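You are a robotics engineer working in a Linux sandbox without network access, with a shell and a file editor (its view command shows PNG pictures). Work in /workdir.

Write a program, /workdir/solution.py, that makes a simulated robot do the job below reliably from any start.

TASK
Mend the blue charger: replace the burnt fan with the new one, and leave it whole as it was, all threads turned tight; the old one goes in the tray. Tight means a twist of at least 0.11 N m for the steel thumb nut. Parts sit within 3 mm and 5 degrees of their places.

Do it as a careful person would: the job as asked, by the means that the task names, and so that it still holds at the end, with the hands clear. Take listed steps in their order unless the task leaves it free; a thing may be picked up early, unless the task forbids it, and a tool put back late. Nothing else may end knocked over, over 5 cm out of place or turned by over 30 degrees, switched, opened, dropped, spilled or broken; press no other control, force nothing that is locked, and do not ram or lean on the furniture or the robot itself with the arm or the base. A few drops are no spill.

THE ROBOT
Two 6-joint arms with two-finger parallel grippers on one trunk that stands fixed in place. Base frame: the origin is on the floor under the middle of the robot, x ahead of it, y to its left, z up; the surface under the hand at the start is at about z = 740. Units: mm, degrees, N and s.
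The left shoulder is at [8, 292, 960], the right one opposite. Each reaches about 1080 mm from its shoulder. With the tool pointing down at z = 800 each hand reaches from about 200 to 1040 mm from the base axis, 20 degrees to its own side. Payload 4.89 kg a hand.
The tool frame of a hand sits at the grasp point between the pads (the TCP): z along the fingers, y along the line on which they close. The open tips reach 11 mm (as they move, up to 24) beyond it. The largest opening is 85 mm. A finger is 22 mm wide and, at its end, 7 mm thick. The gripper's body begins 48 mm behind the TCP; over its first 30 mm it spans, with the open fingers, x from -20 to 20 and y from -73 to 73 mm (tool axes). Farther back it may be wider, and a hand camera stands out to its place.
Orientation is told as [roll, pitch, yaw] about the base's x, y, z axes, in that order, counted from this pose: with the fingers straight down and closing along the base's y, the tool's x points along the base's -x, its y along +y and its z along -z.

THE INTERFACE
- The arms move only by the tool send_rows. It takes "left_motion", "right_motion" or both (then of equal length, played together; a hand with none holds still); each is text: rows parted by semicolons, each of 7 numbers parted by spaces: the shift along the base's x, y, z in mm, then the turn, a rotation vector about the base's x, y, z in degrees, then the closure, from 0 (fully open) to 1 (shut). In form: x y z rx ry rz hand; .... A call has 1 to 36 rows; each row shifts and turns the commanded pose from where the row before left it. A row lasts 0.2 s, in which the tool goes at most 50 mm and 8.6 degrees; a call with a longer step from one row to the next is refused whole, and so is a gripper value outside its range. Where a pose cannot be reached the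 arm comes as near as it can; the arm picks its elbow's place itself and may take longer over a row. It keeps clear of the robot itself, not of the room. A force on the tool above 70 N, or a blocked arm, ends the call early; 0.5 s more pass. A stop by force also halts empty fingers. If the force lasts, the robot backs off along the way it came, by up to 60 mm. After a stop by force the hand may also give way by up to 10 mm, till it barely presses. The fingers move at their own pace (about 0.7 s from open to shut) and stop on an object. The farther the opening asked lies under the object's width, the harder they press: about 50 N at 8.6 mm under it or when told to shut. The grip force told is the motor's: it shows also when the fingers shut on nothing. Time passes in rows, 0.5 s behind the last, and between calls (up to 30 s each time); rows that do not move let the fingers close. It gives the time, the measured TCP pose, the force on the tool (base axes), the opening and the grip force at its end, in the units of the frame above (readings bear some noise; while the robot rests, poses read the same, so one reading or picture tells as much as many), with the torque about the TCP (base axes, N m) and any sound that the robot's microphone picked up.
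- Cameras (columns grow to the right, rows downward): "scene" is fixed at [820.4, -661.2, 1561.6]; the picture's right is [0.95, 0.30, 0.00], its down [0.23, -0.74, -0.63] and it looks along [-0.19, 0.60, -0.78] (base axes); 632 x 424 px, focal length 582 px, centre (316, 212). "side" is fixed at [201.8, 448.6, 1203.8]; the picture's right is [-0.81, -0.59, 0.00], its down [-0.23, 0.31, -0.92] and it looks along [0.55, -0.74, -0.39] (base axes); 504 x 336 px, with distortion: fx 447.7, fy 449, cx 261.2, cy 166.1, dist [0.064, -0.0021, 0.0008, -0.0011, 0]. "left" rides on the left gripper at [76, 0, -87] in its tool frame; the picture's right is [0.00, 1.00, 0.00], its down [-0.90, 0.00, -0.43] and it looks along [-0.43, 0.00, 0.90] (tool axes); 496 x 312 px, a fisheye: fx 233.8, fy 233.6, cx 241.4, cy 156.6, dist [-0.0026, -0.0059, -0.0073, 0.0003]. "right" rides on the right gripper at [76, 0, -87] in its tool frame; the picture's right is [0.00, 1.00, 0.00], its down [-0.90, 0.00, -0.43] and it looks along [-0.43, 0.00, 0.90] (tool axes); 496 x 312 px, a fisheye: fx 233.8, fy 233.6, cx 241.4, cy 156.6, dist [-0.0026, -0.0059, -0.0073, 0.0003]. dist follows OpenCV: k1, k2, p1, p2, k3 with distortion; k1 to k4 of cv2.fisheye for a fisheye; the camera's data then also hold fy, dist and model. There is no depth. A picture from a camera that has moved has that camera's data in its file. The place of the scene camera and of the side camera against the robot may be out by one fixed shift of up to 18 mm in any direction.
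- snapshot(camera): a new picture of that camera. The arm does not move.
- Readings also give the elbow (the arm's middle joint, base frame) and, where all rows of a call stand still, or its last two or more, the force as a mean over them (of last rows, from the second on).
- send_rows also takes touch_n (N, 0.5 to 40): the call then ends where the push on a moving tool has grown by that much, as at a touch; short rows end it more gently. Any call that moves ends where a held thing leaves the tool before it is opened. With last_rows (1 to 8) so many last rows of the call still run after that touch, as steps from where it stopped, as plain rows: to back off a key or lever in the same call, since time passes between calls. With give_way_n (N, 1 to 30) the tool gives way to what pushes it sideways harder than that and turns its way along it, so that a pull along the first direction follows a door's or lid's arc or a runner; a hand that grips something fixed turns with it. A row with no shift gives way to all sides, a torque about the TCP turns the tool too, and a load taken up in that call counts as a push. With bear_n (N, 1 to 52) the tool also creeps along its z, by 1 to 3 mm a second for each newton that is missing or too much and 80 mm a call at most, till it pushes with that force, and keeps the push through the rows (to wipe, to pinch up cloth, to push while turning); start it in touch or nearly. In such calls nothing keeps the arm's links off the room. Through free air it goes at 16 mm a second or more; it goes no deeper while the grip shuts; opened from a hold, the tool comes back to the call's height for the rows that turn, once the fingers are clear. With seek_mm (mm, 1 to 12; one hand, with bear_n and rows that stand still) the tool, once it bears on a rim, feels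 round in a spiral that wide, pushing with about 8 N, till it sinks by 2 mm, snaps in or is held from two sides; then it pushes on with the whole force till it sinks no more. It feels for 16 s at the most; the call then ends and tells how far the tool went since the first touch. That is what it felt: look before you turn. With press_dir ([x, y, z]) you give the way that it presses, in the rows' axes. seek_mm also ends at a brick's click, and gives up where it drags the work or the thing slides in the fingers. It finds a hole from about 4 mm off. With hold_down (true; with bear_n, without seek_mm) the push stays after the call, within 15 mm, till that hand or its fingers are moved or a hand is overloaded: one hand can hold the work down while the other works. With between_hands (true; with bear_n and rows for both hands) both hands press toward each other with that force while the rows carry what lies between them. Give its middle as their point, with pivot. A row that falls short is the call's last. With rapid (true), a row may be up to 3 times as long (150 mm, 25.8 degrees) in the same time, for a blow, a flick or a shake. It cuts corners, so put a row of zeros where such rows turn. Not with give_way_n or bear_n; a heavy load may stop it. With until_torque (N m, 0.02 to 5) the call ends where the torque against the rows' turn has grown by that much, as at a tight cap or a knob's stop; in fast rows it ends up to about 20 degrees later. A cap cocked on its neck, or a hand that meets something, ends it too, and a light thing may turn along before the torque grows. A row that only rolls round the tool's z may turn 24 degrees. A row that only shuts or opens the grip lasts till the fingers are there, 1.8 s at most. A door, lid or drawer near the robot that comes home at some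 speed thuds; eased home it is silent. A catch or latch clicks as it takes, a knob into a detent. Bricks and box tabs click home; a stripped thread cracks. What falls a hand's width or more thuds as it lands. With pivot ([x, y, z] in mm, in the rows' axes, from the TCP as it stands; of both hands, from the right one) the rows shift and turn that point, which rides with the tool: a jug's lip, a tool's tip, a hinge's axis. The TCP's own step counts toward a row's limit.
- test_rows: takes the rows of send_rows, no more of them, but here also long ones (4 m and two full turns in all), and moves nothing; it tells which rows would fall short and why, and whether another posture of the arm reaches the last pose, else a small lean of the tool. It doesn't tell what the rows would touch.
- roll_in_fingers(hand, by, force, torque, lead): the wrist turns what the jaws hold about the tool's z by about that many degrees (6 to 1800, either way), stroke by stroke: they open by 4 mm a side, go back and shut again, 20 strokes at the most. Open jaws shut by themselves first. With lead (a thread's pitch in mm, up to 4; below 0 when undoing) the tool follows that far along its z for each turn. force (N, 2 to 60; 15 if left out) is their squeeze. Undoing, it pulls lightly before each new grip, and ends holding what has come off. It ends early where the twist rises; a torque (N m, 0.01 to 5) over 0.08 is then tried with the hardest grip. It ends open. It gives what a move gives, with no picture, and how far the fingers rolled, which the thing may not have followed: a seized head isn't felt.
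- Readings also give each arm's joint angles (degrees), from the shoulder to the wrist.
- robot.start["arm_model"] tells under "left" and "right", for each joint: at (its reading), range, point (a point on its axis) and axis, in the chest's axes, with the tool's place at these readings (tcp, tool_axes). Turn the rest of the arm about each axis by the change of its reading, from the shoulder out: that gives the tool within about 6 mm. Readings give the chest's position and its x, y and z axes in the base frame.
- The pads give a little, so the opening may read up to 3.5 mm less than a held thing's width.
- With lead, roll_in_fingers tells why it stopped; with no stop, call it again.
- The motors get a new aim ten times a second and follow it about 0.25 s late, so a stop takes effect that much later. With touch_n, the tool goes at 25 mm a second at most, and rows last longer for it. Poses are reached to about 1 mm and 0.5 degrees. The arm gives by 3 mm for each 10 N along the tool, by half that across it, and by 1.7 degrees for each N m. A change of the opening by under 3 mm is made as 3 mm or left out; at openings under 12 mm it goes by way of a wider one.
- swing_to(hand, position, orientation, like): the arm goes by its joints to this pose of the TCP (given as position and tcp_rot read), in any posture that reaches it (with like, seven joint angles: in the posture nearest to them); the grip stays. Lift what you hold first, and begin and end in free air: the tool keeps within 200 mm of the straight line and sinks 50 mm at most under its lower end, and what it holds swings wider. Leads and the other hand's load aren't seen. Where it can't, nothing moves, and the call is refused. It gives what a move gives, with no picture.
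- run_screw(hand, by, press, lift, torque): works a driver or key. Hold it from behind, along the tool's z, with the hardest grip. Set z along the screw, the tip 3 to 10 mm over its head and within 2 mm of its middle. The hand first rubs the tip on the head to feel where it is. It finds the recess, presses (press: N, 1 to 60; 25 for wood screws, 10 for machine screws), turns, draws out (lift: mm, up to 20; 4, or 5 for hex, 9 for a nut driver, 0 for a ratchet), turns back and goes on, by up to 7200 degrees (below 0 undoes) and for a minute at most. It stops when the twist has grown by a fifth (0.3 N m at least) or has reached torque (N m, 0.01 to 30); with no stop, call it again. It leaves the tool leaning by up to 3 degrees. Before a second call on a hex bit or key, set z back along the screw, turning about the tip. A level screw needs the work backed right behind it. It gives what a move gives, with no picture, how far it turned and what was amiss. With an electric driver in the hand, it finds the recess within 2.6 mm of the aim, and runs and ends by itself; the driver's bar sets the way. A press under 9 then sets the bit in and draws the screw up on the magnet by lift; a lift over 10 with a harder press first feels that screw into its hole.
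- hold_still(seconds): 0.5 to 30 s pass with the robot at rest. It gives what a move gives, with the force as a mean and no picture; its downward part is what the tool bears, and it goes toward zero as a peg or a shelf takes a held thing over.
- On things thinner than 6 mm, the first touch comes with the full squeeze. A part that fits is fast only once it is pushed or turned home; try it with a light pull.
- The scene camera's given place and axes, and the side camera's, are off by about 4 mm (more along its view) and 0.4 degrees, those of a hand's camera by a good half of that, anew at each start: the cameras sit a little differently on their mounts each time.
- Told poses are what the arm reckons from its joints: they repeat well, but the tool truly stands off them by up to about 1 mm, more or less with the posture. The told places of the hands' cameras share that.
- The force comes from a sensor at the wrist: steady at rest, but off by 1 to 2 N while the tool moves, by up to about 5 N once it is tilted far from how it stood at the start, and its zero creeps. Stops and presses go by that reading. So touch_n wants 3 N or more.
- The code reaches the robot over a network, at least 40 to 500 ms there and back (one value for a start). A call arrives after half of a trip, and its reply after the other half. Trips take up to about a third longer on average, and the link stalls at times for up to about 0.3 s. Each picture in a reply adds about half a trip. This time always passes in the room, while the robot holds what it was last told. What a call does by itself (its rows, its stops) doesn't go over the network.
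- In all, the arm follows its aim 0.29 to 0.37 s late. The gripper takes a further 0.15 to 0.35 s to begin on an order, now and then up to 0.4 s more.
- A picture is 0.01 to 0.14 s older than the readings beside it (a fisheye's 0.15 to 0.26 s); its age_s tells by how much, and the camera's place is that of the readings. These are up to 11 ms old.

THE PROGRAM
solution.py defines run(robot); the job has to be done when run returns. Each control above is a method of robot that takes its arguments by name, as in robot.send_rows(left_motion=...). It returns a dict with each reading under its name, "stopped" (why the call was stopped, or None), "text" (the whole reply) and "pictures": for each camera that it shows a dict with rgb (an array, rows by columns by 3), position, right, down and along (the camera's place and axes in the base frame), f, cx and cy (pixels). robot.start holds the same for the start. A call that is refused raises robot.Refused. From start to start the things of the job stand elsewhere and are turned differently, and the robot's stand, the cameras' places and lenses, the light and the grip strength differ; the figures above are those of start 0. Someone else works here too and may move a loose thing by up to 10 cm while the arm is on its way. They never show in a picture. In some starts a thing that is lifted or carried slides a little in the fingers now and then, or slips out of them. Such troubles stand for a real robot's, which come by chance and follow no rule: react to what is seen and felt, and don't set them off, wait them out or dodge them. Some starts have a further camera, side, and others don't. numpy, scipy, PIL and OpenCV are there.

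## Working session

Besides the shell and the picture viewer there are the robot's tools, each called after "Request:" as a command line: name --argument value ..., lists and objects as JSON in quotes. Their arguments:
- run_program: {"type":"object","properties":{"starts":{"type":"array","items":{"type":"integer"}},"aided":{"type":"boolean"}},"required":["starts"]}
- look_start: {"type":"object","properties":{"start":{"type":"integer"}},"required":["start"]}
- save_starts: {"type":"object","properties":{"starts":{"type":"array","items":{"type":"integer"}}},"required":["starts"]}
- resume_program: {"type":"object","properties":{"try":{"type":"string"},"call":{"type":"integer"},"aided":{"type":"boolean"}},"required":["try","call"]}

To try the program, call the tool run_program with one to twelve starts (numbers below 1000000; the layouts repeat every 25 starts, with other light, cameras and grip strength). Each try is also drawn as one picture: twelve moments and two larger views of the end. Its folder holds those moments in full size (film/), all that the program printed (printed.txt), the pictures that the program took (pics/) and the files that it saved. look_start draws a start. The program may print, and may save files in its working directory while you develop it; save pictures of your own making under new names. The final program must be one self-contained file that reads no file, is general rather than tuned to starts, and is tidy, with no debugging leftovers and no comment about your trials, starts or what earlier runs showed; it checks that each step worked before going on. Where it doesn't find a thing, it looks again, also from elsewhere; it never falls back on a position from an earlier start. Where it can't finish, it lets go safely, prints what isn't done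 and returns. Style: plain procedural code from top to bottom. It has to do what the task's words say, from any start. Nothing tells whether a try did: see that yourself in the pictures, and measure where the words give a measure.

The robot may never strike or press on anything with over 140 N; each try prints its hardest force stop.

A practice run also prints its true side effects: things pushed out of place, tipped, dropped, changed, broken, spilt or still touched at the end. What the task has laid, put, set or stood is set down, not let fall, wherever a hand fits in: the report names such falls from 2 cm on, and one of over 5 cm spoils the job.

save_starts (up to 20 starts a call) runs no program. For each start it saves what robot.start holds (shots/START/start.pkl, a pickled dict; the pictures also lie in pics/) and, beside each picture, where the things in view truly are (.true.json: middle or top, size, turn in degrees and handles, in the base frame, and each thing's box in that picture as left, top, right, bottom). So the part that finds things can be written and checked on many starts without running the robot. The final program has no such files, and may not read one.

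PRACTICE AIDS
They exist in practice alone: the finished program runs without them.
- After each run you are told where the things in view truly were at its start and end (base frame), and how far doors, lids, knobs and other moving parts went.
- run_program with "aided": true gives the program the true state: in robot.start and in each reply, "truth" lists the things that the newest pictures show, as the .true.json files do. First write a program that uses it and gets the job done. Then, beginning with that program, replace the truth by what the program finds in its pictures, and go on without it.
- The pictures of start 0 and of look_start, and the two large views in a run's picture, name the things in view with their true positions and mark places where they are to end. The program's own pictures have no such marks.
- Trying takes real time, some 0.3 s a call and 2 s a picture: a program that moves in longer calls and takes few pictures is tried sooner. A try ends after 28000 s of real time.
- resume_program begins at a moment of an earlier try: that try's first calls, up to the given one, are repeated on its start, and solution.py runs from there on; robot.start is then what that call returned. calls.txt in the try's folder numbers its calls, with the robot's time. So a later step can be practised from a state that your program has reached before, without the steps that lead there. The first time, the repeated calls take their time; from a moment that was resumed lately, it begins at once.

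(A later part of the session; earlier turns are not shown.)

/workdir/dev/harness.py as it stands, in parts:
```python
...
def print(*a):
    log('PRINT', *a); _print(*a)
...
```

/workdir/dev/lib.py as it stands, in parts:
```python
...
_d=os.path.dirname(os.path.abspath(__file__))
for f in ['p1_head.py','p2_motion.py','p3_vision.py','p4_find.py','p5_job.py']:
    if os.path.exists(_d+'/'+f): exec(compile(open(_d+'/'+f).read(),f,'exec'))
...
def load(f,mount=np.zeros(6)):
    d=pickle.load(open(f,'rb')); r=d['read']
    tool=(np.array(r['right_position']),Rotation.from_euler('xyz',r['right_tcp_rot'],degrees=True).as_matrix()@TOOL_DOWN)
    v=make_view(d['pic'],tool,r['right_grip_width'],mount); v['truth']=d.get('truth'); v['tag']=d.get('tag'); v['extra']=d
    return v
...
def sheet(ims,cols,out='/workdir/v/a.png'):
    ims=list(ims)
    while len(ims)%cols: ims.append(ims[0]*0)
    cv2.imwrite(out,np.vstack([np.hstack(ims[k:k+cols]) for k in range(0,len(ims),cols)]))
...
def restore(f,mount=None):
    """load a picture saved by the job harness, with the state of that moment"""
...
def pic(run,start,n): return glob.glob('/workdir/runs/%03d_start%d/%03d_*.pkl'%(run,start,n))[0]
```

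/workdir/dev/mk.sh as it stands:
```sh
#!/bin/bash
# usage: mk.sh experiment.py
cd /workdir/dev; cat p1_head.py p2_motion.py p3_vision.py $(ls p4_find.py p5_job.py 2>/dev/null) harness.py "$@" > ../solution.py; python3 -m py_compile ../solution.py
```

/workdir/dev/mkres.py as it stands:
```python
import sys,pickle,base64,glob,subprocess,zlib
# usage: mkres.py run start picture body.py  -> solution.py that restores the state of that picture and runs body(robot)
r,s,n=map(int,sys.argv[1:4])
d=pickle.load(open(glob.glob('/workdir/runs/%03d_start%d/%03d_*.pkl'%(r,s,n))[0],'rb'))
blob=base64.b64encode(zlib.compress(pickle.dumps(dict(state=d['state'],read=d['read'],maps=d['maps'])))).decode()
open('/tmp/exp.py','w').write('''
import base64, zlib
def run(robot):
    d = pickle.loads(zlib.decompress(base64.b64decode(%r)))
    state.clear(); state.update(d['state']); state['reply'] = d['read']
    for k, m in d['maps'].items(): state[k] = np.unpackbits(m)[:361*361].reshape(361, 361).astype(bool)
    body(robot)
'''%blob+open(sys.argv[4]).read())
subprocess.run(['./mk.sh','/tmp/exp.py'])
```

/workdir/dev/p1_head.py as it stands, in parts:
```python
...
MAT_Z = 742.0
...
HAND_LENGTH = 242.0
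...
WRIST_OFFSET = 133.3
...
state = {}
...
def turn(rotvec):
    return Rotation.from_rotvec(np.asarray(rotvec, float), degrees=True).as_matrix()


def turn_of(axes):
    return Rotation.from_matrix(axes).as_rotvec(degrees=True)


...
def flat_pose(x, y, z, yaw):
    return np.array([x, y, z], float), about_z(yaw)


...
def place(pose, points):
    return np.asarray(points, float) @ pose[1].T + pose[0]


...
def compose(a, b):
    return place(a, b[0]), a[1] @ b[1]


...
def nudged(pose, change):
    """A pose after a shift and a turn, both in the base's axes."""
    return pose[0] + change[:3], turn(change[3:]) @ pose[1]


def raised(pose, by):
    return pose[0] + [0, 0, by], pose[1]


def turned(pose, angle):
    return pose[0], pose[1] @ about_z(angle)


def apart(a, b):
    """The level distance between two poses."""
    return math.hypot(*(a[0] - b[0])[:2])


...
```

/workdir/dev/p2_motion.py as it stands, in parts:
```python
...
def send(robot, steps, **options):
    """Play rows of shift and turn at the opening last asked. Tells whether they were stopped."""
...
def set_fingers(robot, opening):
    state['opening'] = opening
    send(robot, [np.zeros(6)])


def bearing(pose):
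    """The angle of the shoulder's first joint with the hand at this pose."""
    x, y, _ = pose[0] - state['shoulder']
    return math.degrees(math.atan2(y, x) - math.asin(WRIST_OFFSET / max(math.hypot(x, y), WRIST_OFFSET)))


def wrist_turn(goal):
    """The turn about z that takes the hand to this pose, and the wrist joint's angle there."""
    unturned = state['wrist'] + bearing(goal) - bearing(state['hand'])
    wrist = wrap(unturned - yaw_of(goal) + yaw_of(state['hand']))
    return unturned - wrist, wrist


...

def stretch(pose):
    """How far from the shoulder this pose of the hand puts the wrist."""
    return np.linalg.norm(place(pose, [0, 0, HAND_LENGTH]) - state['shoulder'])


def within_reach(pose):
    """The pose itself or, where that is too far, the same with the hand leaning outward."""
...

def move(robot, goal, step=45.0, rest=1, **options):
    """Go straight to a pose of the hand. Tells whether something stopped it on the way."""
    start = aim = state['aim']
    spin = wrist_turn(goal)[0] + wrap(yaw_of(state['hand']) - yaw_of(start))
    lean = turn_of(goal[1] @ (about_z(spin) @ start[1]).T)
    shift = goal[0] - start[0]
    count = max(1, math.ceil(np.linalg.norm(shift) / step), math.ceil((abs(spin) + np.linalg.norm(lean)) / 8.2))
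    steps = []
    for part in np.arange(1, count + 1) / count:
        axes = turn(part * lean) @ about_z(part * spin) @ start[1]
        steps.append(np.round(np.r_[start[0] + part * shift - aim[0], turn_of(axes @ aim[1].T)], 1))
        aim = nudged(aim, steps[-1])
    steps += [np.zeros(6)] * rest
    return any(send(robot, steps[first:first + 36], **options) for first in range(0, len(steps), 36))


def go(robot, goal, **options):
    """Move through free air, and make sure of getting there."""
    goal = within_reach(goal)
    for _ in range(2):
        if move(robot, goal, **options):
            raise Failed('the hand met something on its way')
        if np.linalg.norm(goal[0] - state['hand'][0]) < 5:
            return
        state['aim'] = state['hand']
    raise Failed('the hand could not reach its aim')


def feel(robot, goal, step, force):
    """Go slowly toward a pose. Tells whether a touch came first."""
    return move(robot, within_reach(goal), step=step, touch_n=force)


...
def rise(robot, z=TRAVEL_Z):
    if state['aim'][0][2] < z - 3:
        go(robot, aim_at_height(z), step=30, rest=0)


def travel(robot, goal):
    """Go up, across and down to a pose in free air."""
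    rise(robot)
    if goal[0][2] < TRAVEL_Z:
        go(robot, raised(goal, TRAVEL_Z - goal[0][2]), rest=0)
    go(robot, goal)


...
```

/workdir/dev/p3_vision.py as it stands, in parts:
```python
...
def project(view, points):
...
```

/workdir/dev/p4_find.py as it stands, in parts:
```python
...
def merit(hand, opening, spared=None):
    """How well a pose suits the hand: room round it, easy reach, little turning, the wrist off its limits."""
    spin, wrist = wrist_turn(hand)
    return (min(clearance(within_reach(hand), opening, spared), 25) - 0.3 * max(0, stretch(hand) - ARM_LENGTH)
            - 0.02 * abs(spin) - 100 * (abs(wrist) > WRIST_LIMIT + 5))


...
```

```bash
cd /workdir/runs; ls -d 02*; grep -v 'measure\|search\|lookout' 020_start211/log.txt | cut -c1-200 | head -60
```

```text
020_start211
 332s c1 p1 stack filter (848.1 -61.7 798.0 | -118.1) 1.00
 354s c15 p2 park filter (722.5 70.0 742.0 | -120.0) 66.48
 357s c17 p3 grip filter (0.2 -0.4 -26.2 | -0.0) 0.00 1.00 1.00
 367s c21 p4 grip filter (0.5 0.0 -25.8 | -0.0) 0.00 1.00 1.00
 367s c21 p4 down filter True (722.3 70.4 742.5 | -119.7) 742.45
 390s c36 p6 park guard (712.5 -155.0 742.0 | -120.0) 52.50
 391s c38 p7 grip guard (-0.3 -0.2 -22.7 | -0.1) 0.00 1.00 1.00
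 402s c42 p8 grip guard (-0.3 -0.1 -23.0 | -0.1) 0.00 1.00 1.00
 402s c42 p8 down guard True (712.5 -154.6 742.8 | -120.3) 742.71
 425s c58 p10 park filter (822.5 -202.5 742.0 | -135.0) 39.95
 428s c60 p11 grip filter (-0.5 -0.0 -18.5 | -0.1) 0.00 1.00 1.00
 438s c64 p12 grip filter (-0.5 0.2 -18.9 | -0.0) 0.00 1.00 1.00
 438s c64 p12 down filter True (822.2 -202.3 742.4 | -134.8) 742.25
 462s c81 p14 park guard (702.5 -230.0 742.0 | -120.0) 45.00
 464s c83 p15 grip guard (-0.6 0.4 -18.8 | -0.1) 0.00 1.00 1.00
 475s c87 p16 grip guard (-1.1 -0.1 -18.0 | -0.1) 0.00 1.00 1.00
 475s c87 p16 down guard True (702.1 -231.0 743.0 | -119.8) 742.85
 499s c104 p18 park filter (697.5 17.5 742.0 | 180.0) 38.45
 501s c106 p19 grip filter (-0.9 -0.3 -18.6 | 0.1) 0.00 0.99 1.00
 512s c110 p20 grip filter (-0.9 -0.1 -18.3 | 0.1) 0.00 0.99 1.00
 512s c110 p20 down filter True (697.9 17.6 742.5 | 179.9) 742.41
 532s c123 p22 park guard (717.5 150.0 742.0 | -120.0) 60.98
 535s c125 p23 grip guard (-1.5 0.2 -22.7 | -0.2) 0.00 1.00 1.00
 546s c129 p24 grip guard (-1.3 -0.0 -22.8 | -0.1) 0.00 1.00 1.00
 546s c129 p24 down guard True (717.5 149.6 743.4 | -119.9) 743.26
 564s c141 p26 park filter (782.5 37.5 742.0 | 120.0) 40.98
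 566s c143 p27 grip filter (-0.6 0.1 -17.7 | -0.0) 0.00 0.99 1.00
 578s c147 p28 grip filter (-0.5 0.1 -18.0 | -0.0) 0.00 0.99 1.00
 578s c147 p28 down filter True (782.8 37.4 742.6 | 120.0) 742.58
 598s c161 p30 park guard (522.5 -250.0 742.0 | -120.0) 54.98
 601s c163 p31 grip guard (-0.5 -0.1 -17.8 | -0.2) 0.00 0.99 1.00
 613s c167 p32 grip guard (-0.6 -0.0 -18.0 | -0.2) 0.00 0.99 1.00
 613s c167 p32 down guard False (522.1 -250.0 732.5 | -120.3) 732.36
 613s c167 p32 PRINT Mishap: the guard did not come to stand.
 616s c168 p32 park guard (762.5 -157.5 742.0 | -30.0) 28.97
 619s c170 p33 grip guard (-1.0 -0.1 -18.1 | -0.1) 0.00 1.00 1.00
 630s c174 p34 grip guard (-0.8 0.1 -18.0 | -0.2) 0.00 1.00 1.00
 630s c174 p34 down guard True (762.2 -157.5 743.1 | -29.8) 742.93
```

```bash
cd /workdir/dev; cat > t21.py <<'EOF'
from lib import *
ims=[]
for r,s,n,p in [(19,203,52,(653.7,-124.6,750)),(19,203,55,(648,-225.7,750)),(19,203,56,(648,-225.7,750)),(19,203,58,None),(19,203,60,None),(19,203,61,None),(19,212,55,(697,-30,750)),(19,212,56,(697,-30,750)),(19,207,61,(523,-224,750)),(19,207,62,(523,-224,750)),(19,207,64,None),(19,207,65,None)]:
    v=restore(pic(r,s,n))
    if p is None: p=compose(state['hand'],state['grip'])[0]+[0,0,7]
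    u=project(v,np.array(p,float)).round().astype(int); h=30
    im=v['rgb'][max(0,u[1]-h):u[1]+h,max(0,u[0]-h):u[0]+h,::-1]
    im=cv2.resize((255*(im/255)**0.8).astype(np.uint8),(360,360),interpolation=cv2.INTER_CUBIC)
    cv2.putText(im,'%d:%d'%(s,n),(5,20),0,0.6,(0,255,255),2); ims.append(im)
sheet(ims,4)
EOF
python3 t21.py; awk '$1+0>=596' ../runs/019_start203/log.txt | grep -v 'measure ch\|stack' | cut -c1-130 | head -40
```

```text
 597s c279 p52 measure nut 1 (659.1 -132.6 742.0 | 45.2) 0.84 0.89
 604s c283 p53 measure nut 1 (662.0 -122.2 742.0 | 45.2) 0.16 0.07
 604s c283 p53 PRINT Mishap: the nut 1 has moved.
 610s c287 p54 measure nut 1 (653.7 -124.6 742.0 | 45.2) 0.12 0.25
 610s c287 p54 search nut 1 (647.5 -222.5 742.0 | 0.0) 0.57
 614s c289 p55 measure nut 1 (647.8 -225.7 742.0 | 0.0) 0.80 0.76
 619s c293 p56 measure nut 1 (648.2 -225.6 742.0 | 0.0) 0.69 0.62
 643s c307 p58 grip nut 1 (0.1 -0.3 -23.4 | 0.0) 0.00 1.00 1.00
 653s c313 p58 tips True -1.10
 653s c314 p59 grip nut 1 (0.1 0.3 -24.0 | 0.0) 0.00 1.00 1.00
 662s c315 p59 !! None stopped in row 2 (right hand): it sank and bears again, or is held from two sides; the commanded pose is no
 662s c315 p59 seek (703.5 -25.2 866.7 | -173.5)
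 662s c316 p60 grip nut 1 (0.1 0.2 -23.7 | 0.0) 0.00 1.00 1.00
 662s c316 p60 nut on True 842.97
 669s c318 p60 stroke 330.70 False
 686s c325 p60 stroke 661.80 False
 689s c326 p60 pull False
 689s c326 p60 PRINT Mishap: the thread of the nut 1 did not catch.
 705s c333 p62 grip nut 1 (0.0 0.3 -23.8 | 0.0) 0.00 1.00 1.00
 717s c340 p62 tips True 1.20
 717s c341 p63 grip nut 1 (0.0 0.2 -23.7 | 0.0) 0.00 1.00 1.00
 725s c342 p63 !! None stopped in row 2 (right hand): it sank and bears again, or is held from two sides; the commanded pose is no
 725s c342 p63 seek (702.2 -27.1 865.6 | -173.9)
 725s c343 p64 grip nut 1 (0.0 0.0 -23.6 | 0.0) 0.00 1.00 1.00
 725s c343 p64 nut on True 841.96
 725s c343 p64 PRINT Mishap: the nut 1 did not find its stud.
 732s c349 p66 grip nut 1 (0.0 -0.0 -23.4 | 0.0) 0.00 1.00 1.00
 738s c351 p66 tips True 7.20
 738s c352 p67 grip nut 1 (0.0 0.1 -23.9 | 0.0) 0.00 1.00 1.00
 738s c353 p68 grip nut 1 (0.0 0.1 -24.0 | 0.0) 0.00 1.00 1.00
 738s c353 p68 nut on True 841.45
 738s c353 p68 PRINT Mishap: the nut 1 did not find its stud.
 747s c359 p70 grip nut 1 (0.0 0.1 -23.2 | 0.0) 0.00 1.00 1.00
 753s c361 p70 tips True 7.50
 753s c362 p71 grip nut 1 (0.0 0.1 -24.0 | 0.0) 0.00 1.00 1.00
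 753s c363 p72 grip nut 1 (0.0 0.1 -23.9 | 0.0) 0.00 1.00 1.00
 753s c363 p72 nut on True 841.46
 753s c363 p72 PRINT Mishap: the nut 1 did not find its stud.
 761s c369 p74 grip nut 1 (0.0 0.1 -23.7 | 0.0) 0.00 1.00 1.00
 775s c376 p74 tips True 8.20
```

View /workdir/v/a.png

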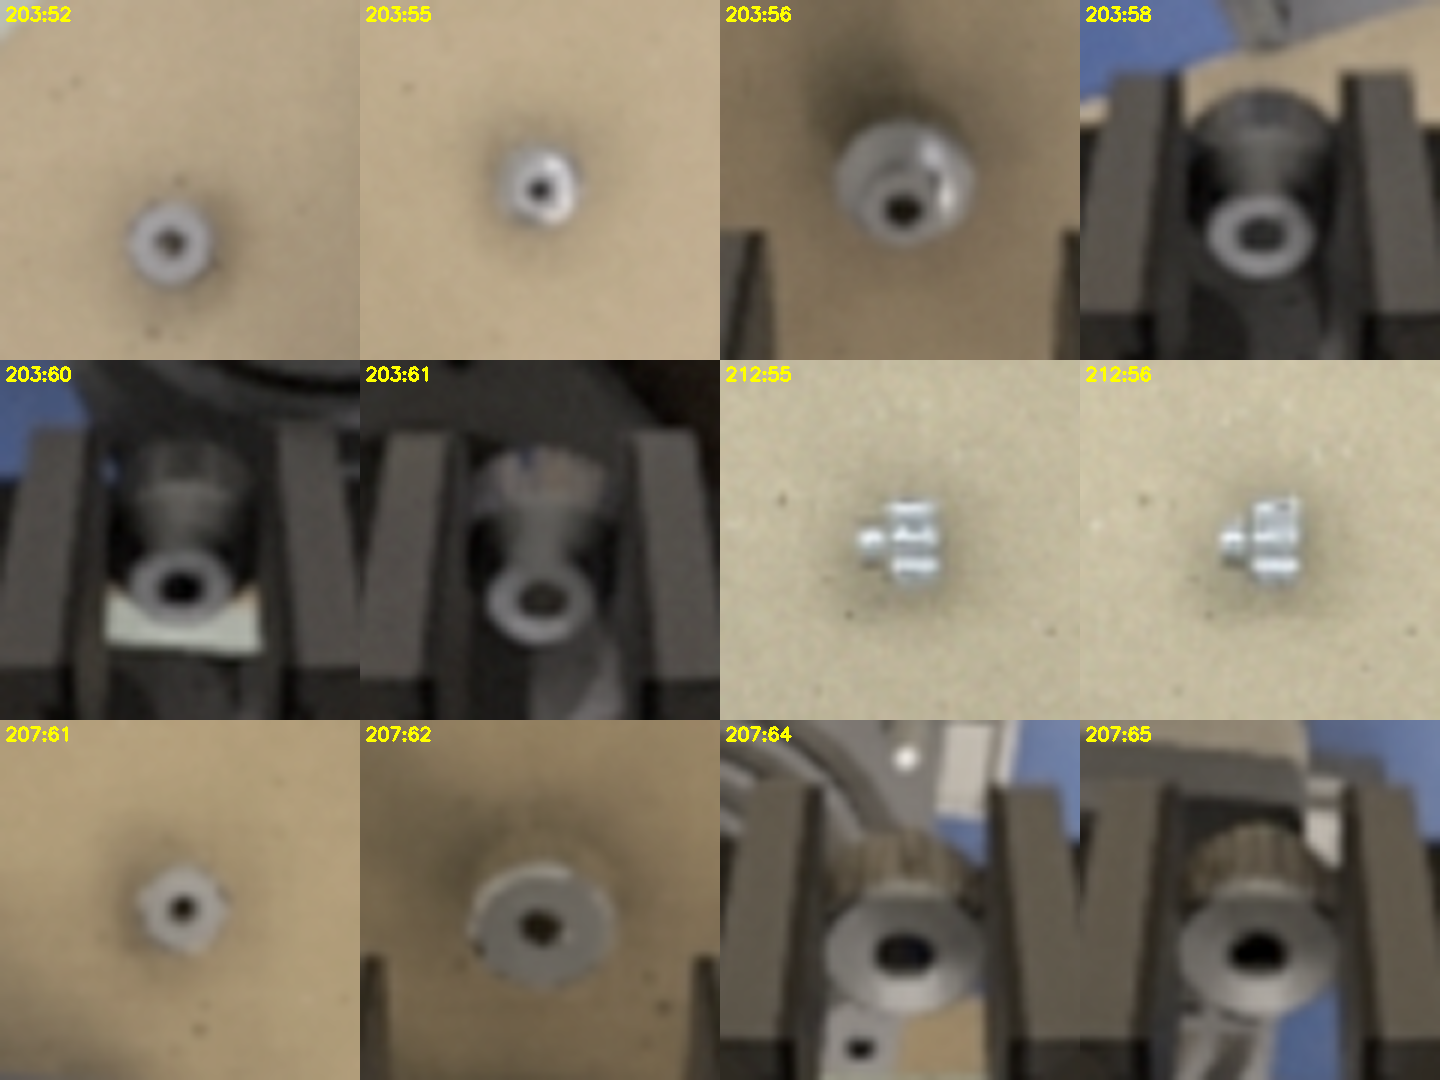

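```bash
cd /workdir; python3 - <<'EOF'
import cv2,glob,numpy as np,pickle
ims=[cv2.imread(glob.glob('shots/%d/pics/*scene.png'%s)[0]) for s in (1,4,11,14)]
cv2.imwrite('v/a.png',np.vstack([np.hstack(ims[:2]),np.hstack(ims[2:])]))
d=pickle.load(open('shots/1/start.pkl','rb')); print(d['arm_model']['right']); print(d['chest position'])
EOF
ls shots | wc -l
```

```text
{'at': [-13.28, 7.57, 0.0, 90.18, 97.74, 90.01, -13.33], 'range': [[-170.0, 170.0], [-95.0, 112.0], [0.0, 0.0], [2.0, 164.0], [-66.0, 273.0], [-170.0, 170.0], [-175.0, 175.0]], 'point': [[60.0, -420.0, 0.0], [91.7, -285.7, 0.0], [91.7, -285.7, 0.0], [116.1, -426.1, 421.3], [494.2, -515.3, 368.4], [523.3, -391.7, 368.4], [620.6, -414.6, 268.4]], 'axis': [[0.0, 0.0, 1.0], [0.2297, 0.9733, 0.0], [0.0, 0.0, 0.0], [0.2297, 0.9733, 0.0], [-0.2297, -0.9733, 0.0], [-0.9733, 0.2297, 0.0002], [-0.0002, -0.0001, -1.0]], 'slides': [False, False, False, False, False, False, False], 'tcp': [620.6, -414.6, 126.4], 'tool_axes': [[-1.0, -0.0009, 0.0002], [-0.0009, 1.0, -0.0001], [-0.0002, -0.0001, -1.0]]}
[0.1, -0.1, 960.2]
25
```

View /workdir/v/a.png

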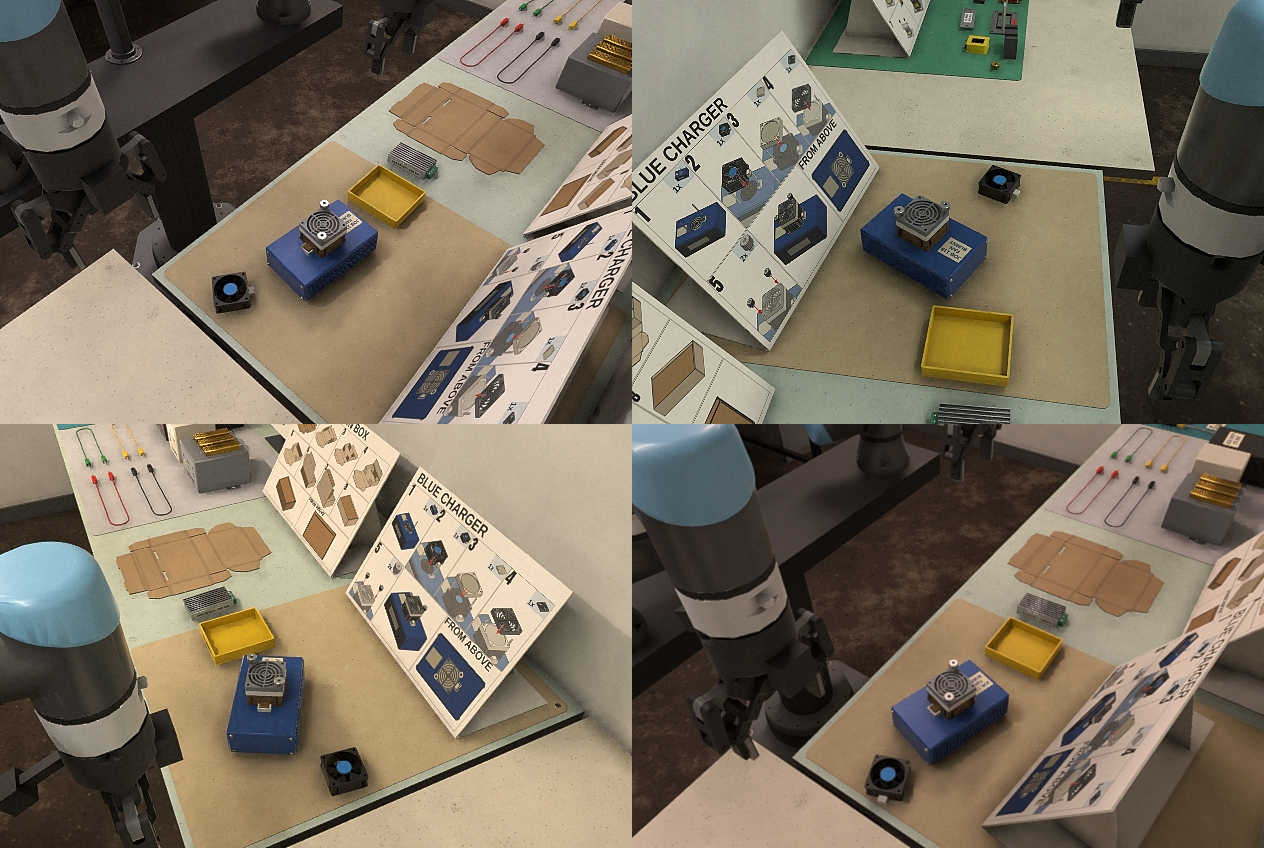

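```bash
cd /workdir/dev; mkdir -p old1; cp p*.py old1/; python3 - <<'EOF'
p=open('p2_motion.py').read()
a=p.index('def bearing(pose):'); b=p.index('def stretch(pose):')
p=p[:a]+'''def wrist_angle(pose):
    """The angle of the arm's last joint with the hand at this pose."""
    x, y, _ = place(pose, [0, 0, HAND_LENGTH]) - state['shoulder']
    bearing = math.atan2(y, x) - math.asin(WRIST_OFFSET / max(math.hypot(x, y), WRIST_OFFSET))
    x, y, _ = np.cross([-math.sin(bearing), math.cos(bearing), 0], pose[1][:, 2]) @ pose[1]
    return math.degrees(math.atan2(y, x))


def with_wrist(pose, angle):
    """The same pose, turned so that the arm's last joint stands at this angle."""
    return turned(pose, wrist_angle(pose) - angle)


'''+p[b:]
a=p.index('def move(robot'); b=p.index('def go(robot')
p=p[:a]+'''def path(start, goal, count):
    """So many steps from one pose to another: straight, and the way round that the wrist allows."""
    lean = np.cross(start[1][:, 2], goal[1][:, 2])
    lean *= math.degrees(math.atan2(np.linalg.norm(lean), start[1][:, 2] @ goal[1][:, 2])) / (np.linalg.norm(lean) + 1e-12)
    aim, steps = start, []
    for part in np.arange(1, count + 1) / count:
        pose = with_wrist(nudged(start, part * np.r_[goal[0] - start[0], lean]),
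                          (1 - part) * wrist_angle(start) + part * wrist_angle(goal))
        steps.append(np.round(np.r_[pose[0] - aim[0], turn_of(pose[1] @ aim[1].T)], 1))
        aim = nudged(aim, steps[-1])
    return steps


def move(robot, goal, step=45.0, rest=1, **options):
    """Go to a pose of the hand. Tells whether something stopped it on the way."""
    count = max(1, math.ceil(np.linalg.norm(goal[0] - state['aim'][0]) / step))
    while True:
        steps = path(state['aim'], goal, count)
        excess = max(np.linalg.norm(row[3:]) for row in steps) / 8.2
        if excess <= 1:
            break
        count = math.ceil(count * excess)
    steps += [np.zeros(6)] * rest
    return any(send(robot, steps[first:first + 36], **options) for first in range(0, len(steps), 36))


'''+p[b:]
open('p2_motion.py','w').write(p)
p=open('p4_find.py').read()
p=p.replace("""    spin, wrist = wrist_turn(hand)
""","""    wrist = wrist_angle(within_reach(hand))
    spin = wrist - state['wrist']
""")
open('p4_find.py','w').write(p)
p=open('p1_head.py').read()
p=p.replace('''def apart(a, b):''','''def pitched(pose, angle):
    return pose[0], pose[1] @ turn([0, angle, 0])


def apart(a, b):''')
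open('p1_head.py','w').write(p)
EOF
cat > t22.py <<'EOF'
from lib import *
e=[]
for f in sorted(glob.glob('/workdir/runs/019_start20[248]/*.pkl')):
    d=pickle.load(open(f,'rb')); state.update(d['state']); e.append(wrist_angle(state['hand'])-state['wrist'])
print(np.min(e),np.max(e))
import time; t=time.time()
print(np.array(path(flat_pose(700,-100,905,100),pitched(flat_pose(800,-290,905,-90),62),8)), time.time()-t)
EOF
python3 t22.py
cat > e3.py <<'EOF'
def shot(robot,tag):
    cv2.imwrite('scene_%s.png'%tag, robot.snapshot(camera='scene')['pictures']['scene']['rgb'][...,::-1])
def body(robot):
    set_fingers(robot,25)
    for pitch in (-30,-40,-50,-60):
        h=pitched(flat_pose(730,90,860,-90),pitch)
        travel(robot,h)
        t=feel(robot,raised(h,-115),4,4)
        low=place(state['hand'],[[11,0,-23.3],[-11,0,-23.3]])[:,2].min()
        print(pitch,t,state['hand'][0],'tip over mat',low-MAT_Z,state['reply']['right_force'],state['reply']['right_ft_torque'],state['reply']['right_joint angles'],wrist_angle(state['hand']))
        if pitch==-50: shot(robot,'m50')
    for pitch in (60,68,76):
        h=min((pitched(flat_pose(800,-280,820,yaw),pitch) for yaw in range(-170,-10,2)),key=lambda h:abs(wrist_angle(h)-90))
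        travel(robot,h)
        t=feel(robot,raised(h,-80),4,4)
        low=place(state['hand'],[[11,0,-23.3],[-11,0,-23.3]])[:,2].min()
        print(pitch,t,state['hand'][0],'tip over mat',low-MAT_Z,state['reply']['right_force'],state['reply']['right_ft_torque'],state['reply']['right_joint angles'],wrist_angle(state['hand']))
        shot(robot,'p%d'%pitch)
    rise(robot)
EOF
python3 mkres.py 19 211 23 e3.py
```

```text
-0.07037025536587294 0.15396002623410254
[[ 12.5 -23.8   0.    7.7   1.5 -22.3]
 [ 12.5 -23.7   0.    7.6   4.5 -21.9]
 [ 12.5 -23.8   0.    7.7   7.5 -21.1]
 [ 12.5 -23.7   0.    7.6  10.3 -20.3]
 [ 12.5 -23.8   0.    7.7  13.3 -19. ]
 [ 12.5 -23.7   0.    7.6  16.4 -17.8]
 [ 12.5 -23.8   0.    7.6  19.6 -16.2]
 [ 12.5 -23.7   0.    7.6  23.3 -14.5]] 0.010155439376831055
```

Request:
resume_program --try "019_start211" --call 150

```text
start 211: the program crashed; ended at 380 s after 20 calls; force stops 0; side effects: none; picture: runs/021_start211/film.png
truly, at the start (base frame, mm): blue charger middle [849.0, -61.0, 795.0], turned -118.0 degrees; new fan middle [909.0, -224.0, 754.0], turned 82.0 degrees; white dust filter middle [849.0, -61.0, 828.0], turned -118.0 degrees; grey finger guard middle [849.0, -61.0, 837.0], turned -118.0 degrees; steel thumb nut middle [838.0, -27.0, 848.0], turned -118.0 degrees; steel thumb nut middle [859.0, -95.0, 848.0], turned -118.0 degrees; burnt fan middle [846.0, -65.0, 810.0], turned -118.0 degrees; tray top [859.0, 140.0, 746.0], turned -90.0 degrees; brown return box right front ear middle [756.0, 350.0, 741.0], turned to -0.0 degrees (shut 90.0, open 0.0); silver finned converter middle [844.0, 261.0, 752.0], turned 3.0 degrees; tray middle [859.0, 140.0, 754.0], turned -90.0 degrees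; brown return box inner wall middle [713.0, 450.0, 741.0], turned to 0.0 degrees (shut 90.0, open 0.0)
truly, at the end (base frame, mm): blue charger middle [849.0, -61.0, 795.0], turned -118.0 degrees; new fan middle [909.0, -224.0, 754.0], turned 82.0 degrees; white dust filter middle [849.0, -61.0, 828.0], turned -118.0 degrees; grey finger guard middle [763.0, -208.0, 746.0], turned -120.0 degrees; steel thumb nut middle [748.0, -13.0, 749.0], turned -167.0 degrees; steel thumb nut middle [712.0, -75.0, 749.0], turned -2.0 degrees; burnt fan middle [846.0, -65.0, 810.0], turned -118.0 degrees; tray top [859.0, 140.0, 746.0], turned -90.0 degrees; tray middle [859.0, 140.0, 754.0], turned -90.0 degrees; silver finned converter middle [844.0, 261.0, 752.0], turned 3.0 degrees; brown return box right front ear middle [756.0, 350.0, 741.0], turned to -0.0 degrees (shut 90.0, open 0.0); brown return box right side middle [826.0, 350.0, 741.0], turned to 0.0 degrees (shut 90.0, open 0.0); brown return box right back ear middle [893.0, 350.0, 741.0], turned to 0.0 degrees (shut 90.0, open 0.0); brown return box right lid wing middle [959.0, 360.0, 741.0], turned to 0.0 degrees (shut 90.0, open 0.0); brown return box wall top middle [735.0, 450.0, 741.0], turned to -0.0 degrees (shut 90.0, open 0.0); brown return box inner wall middle [713.0, 450.0, 741.0], turned to 0.0 degrees (shut 90.0, open 0.0)
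truly, parts that move: brown return box right front ear turns from 90 (shut) to 0 (open) degrees: -0 at the start, -0 to -0 on the way, -0 at the end; brown return box inner wall turns from 90 (shut) to 0 (open) degrees: 0 at the start, 0 to 0 on the way, 0 at the end; brown return box right back ear turns from 90 (shut) to 0 (open) degrees: 0 at the start, 0 to 0 on the way, 0 at the end; brown return box right side turns from 90 (shut) to 0 (open) degrees: 0 at the start, 0 to 0 on the way, 0 at the end; brown return box right lid wing turns from 90 (shut) to 0 (open) degrees: 0 at the start, 0 to 0 on the way, 0 at the end; brown return box wall top turns from 90 (shut) to 0 (open) degrees: -0 at the start, -0 to -0 on the way, -0 at the end
-30 True [729.2  89.8 767.5] tip over mat -0.19811006636632555 [0.0, 1.1, 1.4] [-0.14, -0.04, 0.09] [34.9, 81.1, 0.0, 11.4, 75.1, 114.0, 128.7] 128.72049639860376
-40 True [728.6  88.7 768.3] tip over mat 0.8667226766469867 [-0.7, 1.0, 1.4] [-0.07, -0.07, 0.11] [36.1, 80.4, 0.0, 13.9, 76.4, 118.8, 132.1] 132.1874210256012
-50 True [730.1  89.8 769.9] tip over mat 3.5684816077933874 [-0.1, 0.5, 0.9] [-0.11, 0.02, 0.02] [38.1, 83.0, 0.0, 10.8, 74.0, 127.1, 140.5] 140.53551862812103
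-60 True [729.5  89.4 770.7] tip over mat 5.843104286515768 [-0.7, 0.1, 1.0] [-0.03, 0.01, 0.07] [39.4, 85.0, 0.0, 8.7, 71.5, 133.1, 149.6] 149.6899454597637
Traceback (most recent call last):
  File "solution.py", line 1308, in run
    body(robot)
    ~~~~^^^^^^^
  File "solution.py", line 1322, in body
    travel(robot,h)
    ~~~~~~^^^^^^^^^
  File "solution.py", line 275, in travel
    rise(robot)
    ~~~~^^^^^^^
  File "solution.py", line 270, in rise
    go(robot, aim_at_height(z), step=30, rest=0)
    ~~^^^^^^^^^^^^^^^^^^^^^^^^^^^^^^^^^^^^^^^^^^
  File "solution.py", line 242, in go
    raise Failed('the hand could not reach its aim')
<run_path>.Failed: the hand could not reach its aim
```

```bash
cd /workdir/dev; sed -i 's/flat_pose(730,90,860,-90),pitch/flat_pose(850,-290,860,0),pitch/; s/for pitch in (-30,-40,-50,-60)/for pitch in (-35,-45,-55,-65)/' e3.py; python3 mkres.py 19 211 23 e3.py
```

```text
(no output)
```

Request:
resume_program --try "019_start211" --call 150

```text
start 211: the program ran to its end; ended at 405 s after 32 calls; force stops 0; side effects: none; picture: runs/022_start211/film.png
truly, at the start (base frame, mm): blue charger middle [849.0, -61.0, 795.0], turned -118.0 degrees; new fan middle [909.0, -224.0, 754.0], turned 82.0 degrees; white dust filter middle [849.0, -61.0, 828.0], turned -118.0 degrees; grey finger guard middle [849.0, -61.0, 837.0], turned -118.0 degrees; steel thumb nut middle [838.0, -27.0, 848.0], turned -118.0 degrees; steel thumb nut middle [859.0, -95.0, 848.0], turned -118.0 degrees; burnt fan middle [846.0, -65.0, 810.0], turned -118.0 degrees; tray top [859.0, 140.0, 746.0], turned -90.0 degrees; brown return box right front ear middle [756.0, 350.0, 741.0], turned to -0.0 degrees (shut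 90.0, open 0.0); silver finned converter middle [844.0, 261.0, 752.0], turned 3.0 degrees; tray middle [859.0, 140.0, 754.0], turned -90.0 degrees; brown return box inner wall middle [713.0, 450.0, 741.0], turned to 0.0 degrees (shut 90.0, open 0.0)
truly, at the end (base frame, mm): blue charger middle [849.0, -61.0, 795.0], turned -118.0 degrees; new fan middle [909.0, -224.0, 754.0], turned 82.0 degrees; white dust filter middle [849.0, -61.0, 828.0], turned -118.0 degrees; grey finger guard middle [763.0, -208.0, 746.0], turned -120.0 degrees; steel thumb nut middle [748.0, -13.0, 749.0], turned -167.0 degrees; steel thumb nut middle [712.0, -75.0, 749.0], turned -2.0 degrees; burnt fan middle [846.0, -65.0, 810.0], turned -118.0 degrees; tray top [859.0, 140.0, 746.0], turned -90.0 degrees; brown return box inner wall middle [713.0, 450.0, 741.0], turned to 0.0 degrees (shut 90.0, open 0.0); brown return box wall top middle [735.0, 450.0, 741.0], turned to -0.0 degrees (shut 90.0, open 0.0); three-legged ferrite core middle [855.0, -705.0, 769.0], turned -87.0 degrees
truly, parts that move: brown return box right front ear turns from 90 (shut) to 0 (open) degrees: -0 at the start, -0 to -0 on the way, -0 at the end; brown return box inner wall turns from 90 (shut) to 0 (open) degrees: 0 at the start, 0 to 0 on the way, 0 at the end; brown return box right back ear turns from 90 (shut) to 0 (open) degrees: 0 at the start, 0 to 0 on the way, 0 at the end; brown return box right side turns from 90 (shut) to 0 (open) degrees: 0 at the start, 0 to 0 on the way, 0 at the end; brown return box right lid wing turns from 90 (shut) to 0 (open) degrees: 0 at the start, 0 to 0 on the way, 0 at the end; brown return box wall top turns from 90 (shut) to 0 (open) degrees: -0 at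 the start, -0 to -0 on the way, -0 at the end
-35 True [ 849.9 -290.4  767.1] tip over mat -0.3105966764662753 [-1.8, -1.2, 3.0] [0.15, -0.06, 0.11] [-0.4, 51.8, 0.0, 91.4, 178.0, 89.6, -0.4] -0.40629721228949084
-45 True [ 849.6 -289.4  766. ] tip over mat -0.29874244946097406 [-1.9, -0.5, 2.4] [0.08, 0.02, 0.06] [-0.3, 54.9, 0.0, 94.5, 194.1, 89.8, -0.5] -0.4649311991992229
-55 True [ 849.7 -290.3  763.6] tip over mat -0.7070700620677144 [-2.9, -1.1, 2.7] [0.12, 0.0, 0.13] [-0.4, 59.7, 0.0, 95.3, 210.2, 89.7, 0.2] 0.26311883946689596
-65 True [ 852.6 -290.5  809.6] tip over mat 47.929265486923555 [-3.6, -1.0, 3.2] [0.08, 0.21, 0.11] [-0.3, 59.6, 0.0, 95.8, 220.8, 90.0, -0.4] -0.40712218643028597
60 True [ 800.  -280.4  762.8] tip over mat -0.3762616976687241 [-0.9, -1.4, 3.7] [-0.24, 0.05, -0.05] [-16.5, 54.6, 0.0, 90.3, 144.1, 30.0, 89.2] 89.39946007402081
68 True [ 799.6 -279.5  760.1] tip over mat -0.7967611807017647 [-0.7, -1.0, 4.7] [-0.38, 0.09, -0.07] [-17.7, 57.8, 0.0, 91.1, 148.8, 21.9, 90.0] 89.94147420418292
76 True [ 800.8 -279.9  770.9] tip over mat 12.555316382969067 [-0.9, -1.7, 4.1] [-0.46, 0.17, -0.06] [-18.6, 59.8, 0.0, 91.0, 149.7, 14.1, 89.0] 89.14735086731099
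```

```bash
cd /workdir/runs/022_start211; python3 -c "
import cv2,numpy as np,glob
f=sorted(glob.glob('scene_*.png')); print(f)
ims=[cv2.imread(x) for x in f]
while len(ims)<4: ims.append(ims[0]*0)
cv2.imwrite('/workdir/v/a.png',np.vstack([np.hstack(ims[:2]),np.hstack(ims[2:4])]))"
```

```text
['scene_p60.png', 'scene_p68.png', 'scene_p76.png']
```

```bash
cd /workdir/runs/022_start211; ls film; python3 -c "
import cv2,numpy as np,glob
im=cv2.imread('film.png'); print(im.shape)"
```

```text
00_331s.png
01_353s.png
02_353s.png
03_373s.png
04_373s.png
05_386s.png
06_386s.png
07_395s.png
08_395s.png
09_403s.png
10_403s.png
11_405s.png
(1000, 1280, 3)
```

View /workdir/runs/022_start211/film.png

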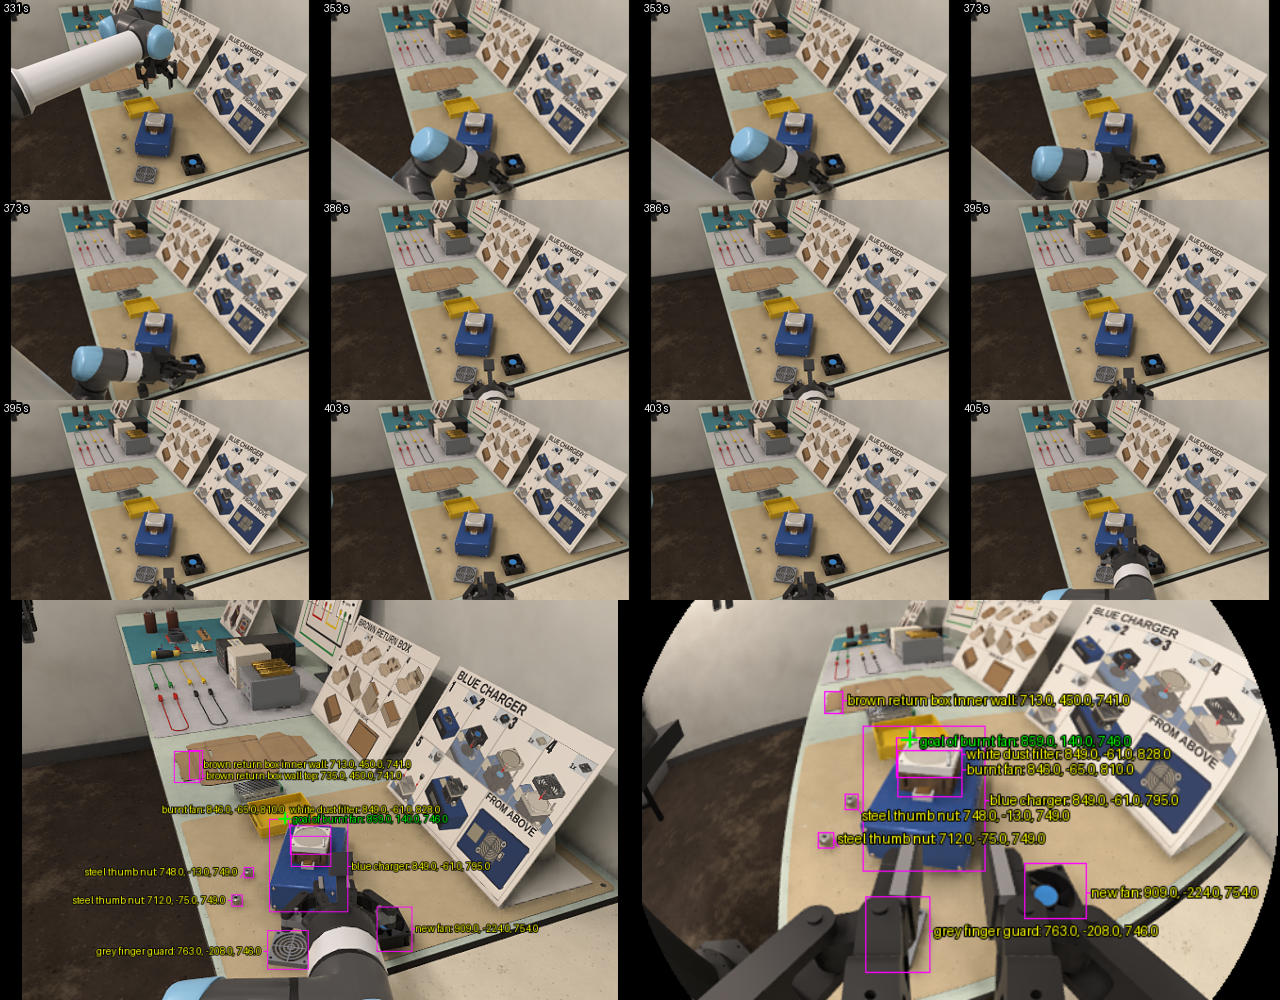

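```bash
cd /workdir/runs; for s in 208 210 214; do echo == $s; tail -7 019_start$s/log.txt | cut -c1-150; done; grep -B14 -A12 'did not run down' 019_start214/log.txt | cut -c1-120; for s in 201 202 203 204 206 207 208 210 211 212 214 216; do echo $s $(grep 'tips\|nut on\|tighten\|firm' 019_start$s/log.txt | cut -d' ' -f4- | sed 's/p[0-9]* //; s/tips /t/; s/True/T/; s/False/F/; s/nut on/ON/' | tr '\n' ';' | cut -c1-260); done
```

```text
== 208
 964s c459 p66 measure charger (813.2 -48.4 798.0 | -102.8) 0.98 1.00
 964s c459 p66 stack guard (812.7 -47.9 798.0 | -103.3) 0.96
 964s c459 p66 nut there nut 1 (-24.3 -25.0 43.0 | -0.0) 0.99
 966s c461 p67 measure charger (813.2 -48.4 798.0 | -102.7) 0.98 0.99
 966s c461 p67 stack guard (812.7 -47.9 798.0 | -103.3) 0.96
 966s c461 p67 nut there nut 2 (25.0 25.0 43.0 | -0.0) 0.00
 966s c461 p67 PRINT Stopped: the charger does not look whole. Not done: the last check.
== 210
 934s c421 p65 measure charger (779.0 -79.2 798.0 | -138.0) 0.98 1.00
 934s c421 p65 stack guard (779.3 -79.0 798.0 | -138.0) 0.94
 934s c421 p65 nut there nut 1 (-25.0 -25.0 43.0 | 0.0) 0.99
 936s c423 p66 measure charger (779.0 -79.2 798.0 | -138.0) 0.98 1.00
 936s c423 p66 stack guard (779.3 -79.0 798.0 | -138.0) 0.94
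 936s c423 p66 nut there nut 2 (25.0 25.0 43.0 | 0.0) 0.00
 936s c423 p66 PRINT Stopped: the charger does not look whole. Not done: the last check.
== 214
1040s c544 p74 stroke 2166.80 True
1055s c552 p74 tighten True 33.20
1060s c556 p74 firm True -0.20
1065s c559 p74 DONE 10
1066s c561 p75 measure charger (679.8 -177.5 798.0 | -107.0) 0.98 0.99
1066s c561 p75 stack guard (679.3 -177.1 798.0 | -107.4) 0.56
1066s c561 p75 PRINT Stopped: the charger does not look whole. Not done: the last check.
 782s c427 p63 measure nut 2 (572.0 -144.8 742.0 | -14.8) 0.93 0.91
 798s c436 p64 measure charger (679.2 -177.1 798.0 | -107.4) 0.98 1.00
 798s c436 p64 stack guard (679.2 -176.9 798.0 | -107.5) 0.63
 801s c439 p65 grip nut 2 (0.1 -0.0 -22.2 | -0.0) 0.00 1.00 0.90
 801s c439 p65 measure charger (678.9 -176.9 798.0 | -107.7) 0.95 0.98
 805s c441 p65 tips True 3.40
 805s c442 p66 grip nut 2 (0.1 -0.2 -22.2 | -0.0) 0.00 1.00 1.00
 805s c443 p67 grip nut 2 (0.1 -0.1 -22.2 | -0.0) 0.00 1.00 1.00
 805s c443 p67 nut on True 846.42
 811s c445 p67 stroke 329.90 False
 823s c449 p67 stroke 660.60 False
 824s c450 p67 pull True
 837s c455 p67 stroke 990.50 False
 848s c460 p67 stroke 1168.30 True
 848s c460 p67 PRINT Mishap: the nut 2 did not run down its thread.
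 852s c464 p68 measure charger (679.6 -177.0 798.0 | -107.2) 0.98 1.00
 852s c464 p68 stack guard (679.3 -176.7 798.0 | -107.5) 0.55
 852s c464 p68 nut there nut 2 (25.7 25.7 43.5 | -0.0) 1.00
 857s c466 p69 measure charger (679.2 -177.1 798.0 | -107.3) 0.98 0.98
 857s c466 p69 stack guard (679.2 -176.5 798.0 | -107.4) 0.59
 860s c470 p70 measure charger (678.8 -177.3 798.0 | -107.4) 0.96 0.94
 951s c505 p70 pull False
 954s c508 p71 measure charger (679.6 -177.3 798.0 | -107.2) 0.97 1.00
 954s c508 p71 stack guard (679.4 -177.0 798.0 | -107.4) 0.60
 957s c511 p72 grip nut 2 (-0.0 -0.0 -25.6 | -0.0) 0.00 1.00 0.65
 957s c511 p72 measure charger (679.0 -177.0 798.0 | -107.6) 0.95 0.96
 961s c513 p72 tips True 4.60
201
202 tF 6.40;tT 1.40;tT 1.00;tT 2.20;ON T 846.80;tighten T 69.50;firm T 7.20;tT 2.80;ON T 846.33;tighten T 91.00;firm T 0.80;
203 tF 6.90;tF 6.70;tT 2.20;tT -1.10;ON T 842.97;tT 1.20;ON T 841.96;tT 7.20;ON T 841.45;tT 7.50;ON T 841.46;tT 8.20;ON T 841.17;
204 tF 6.50;tT 1.50;tT 0.90;tT 2.80;ON T 846.47;tighten T 30.70;firm T 0.40;tT 2.80;ON T 846.22;tighten F 100.10;firm F 16.00;tighten F 99.30;firm T 7.00;
206 tT 1.90;
207 tF 6.70;tF 7.50;tF 7.40;tT 2.30;ON T 847.02;tighten T 35.90;firm T 0.30;tT 2.40;ON T 847.24;tighten F 99.90;firm F 15.80;tighten F 100.20;firm T 4.90;
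208 tF 7.30;tF 8.00;tF 7.20;tT 2.30;ON T 847.54;tighten F 99.20;firm F 16.00;tighten T 2.00;firm T 0.10;tT -1.40;ON T 847.11;tighten F 99.90;firm T 2.90;
210 tT 1.60;tF 6.60;tF 6.80;tT 0.40;ON T 847.63;tighten T 43.00;firm T 10.90;tT 2.50;ON T 846.53;tighten T 63.80;firm T 0.90;
211
212 tF 7.00;tF 7.30;tF 7.70;
214 tF 7.00;tF 7.40;tF 6.90;tT 4.20;ON T 845.94;tighten F 100.00;firm F 15.70;tighten F 100.40;firm F 15.80;tighten F 99.80;firm F 15.70;tighten F 100.00;firm T 5.00;tT 3.40;ON T 846.42;tT 4.60;ON T 845.37;tighten T 33.20;firm T -0.20;
216 tT 1.40;tF 6.90;tT 1.50;tT 1.90;ON T 846.81;tighten F 100.00;firm F 16.30;tighten T 39.20;firm T 5.10;tT 3.30;ON T 845.93;tighten T 47.70;firm T 9.10;
```

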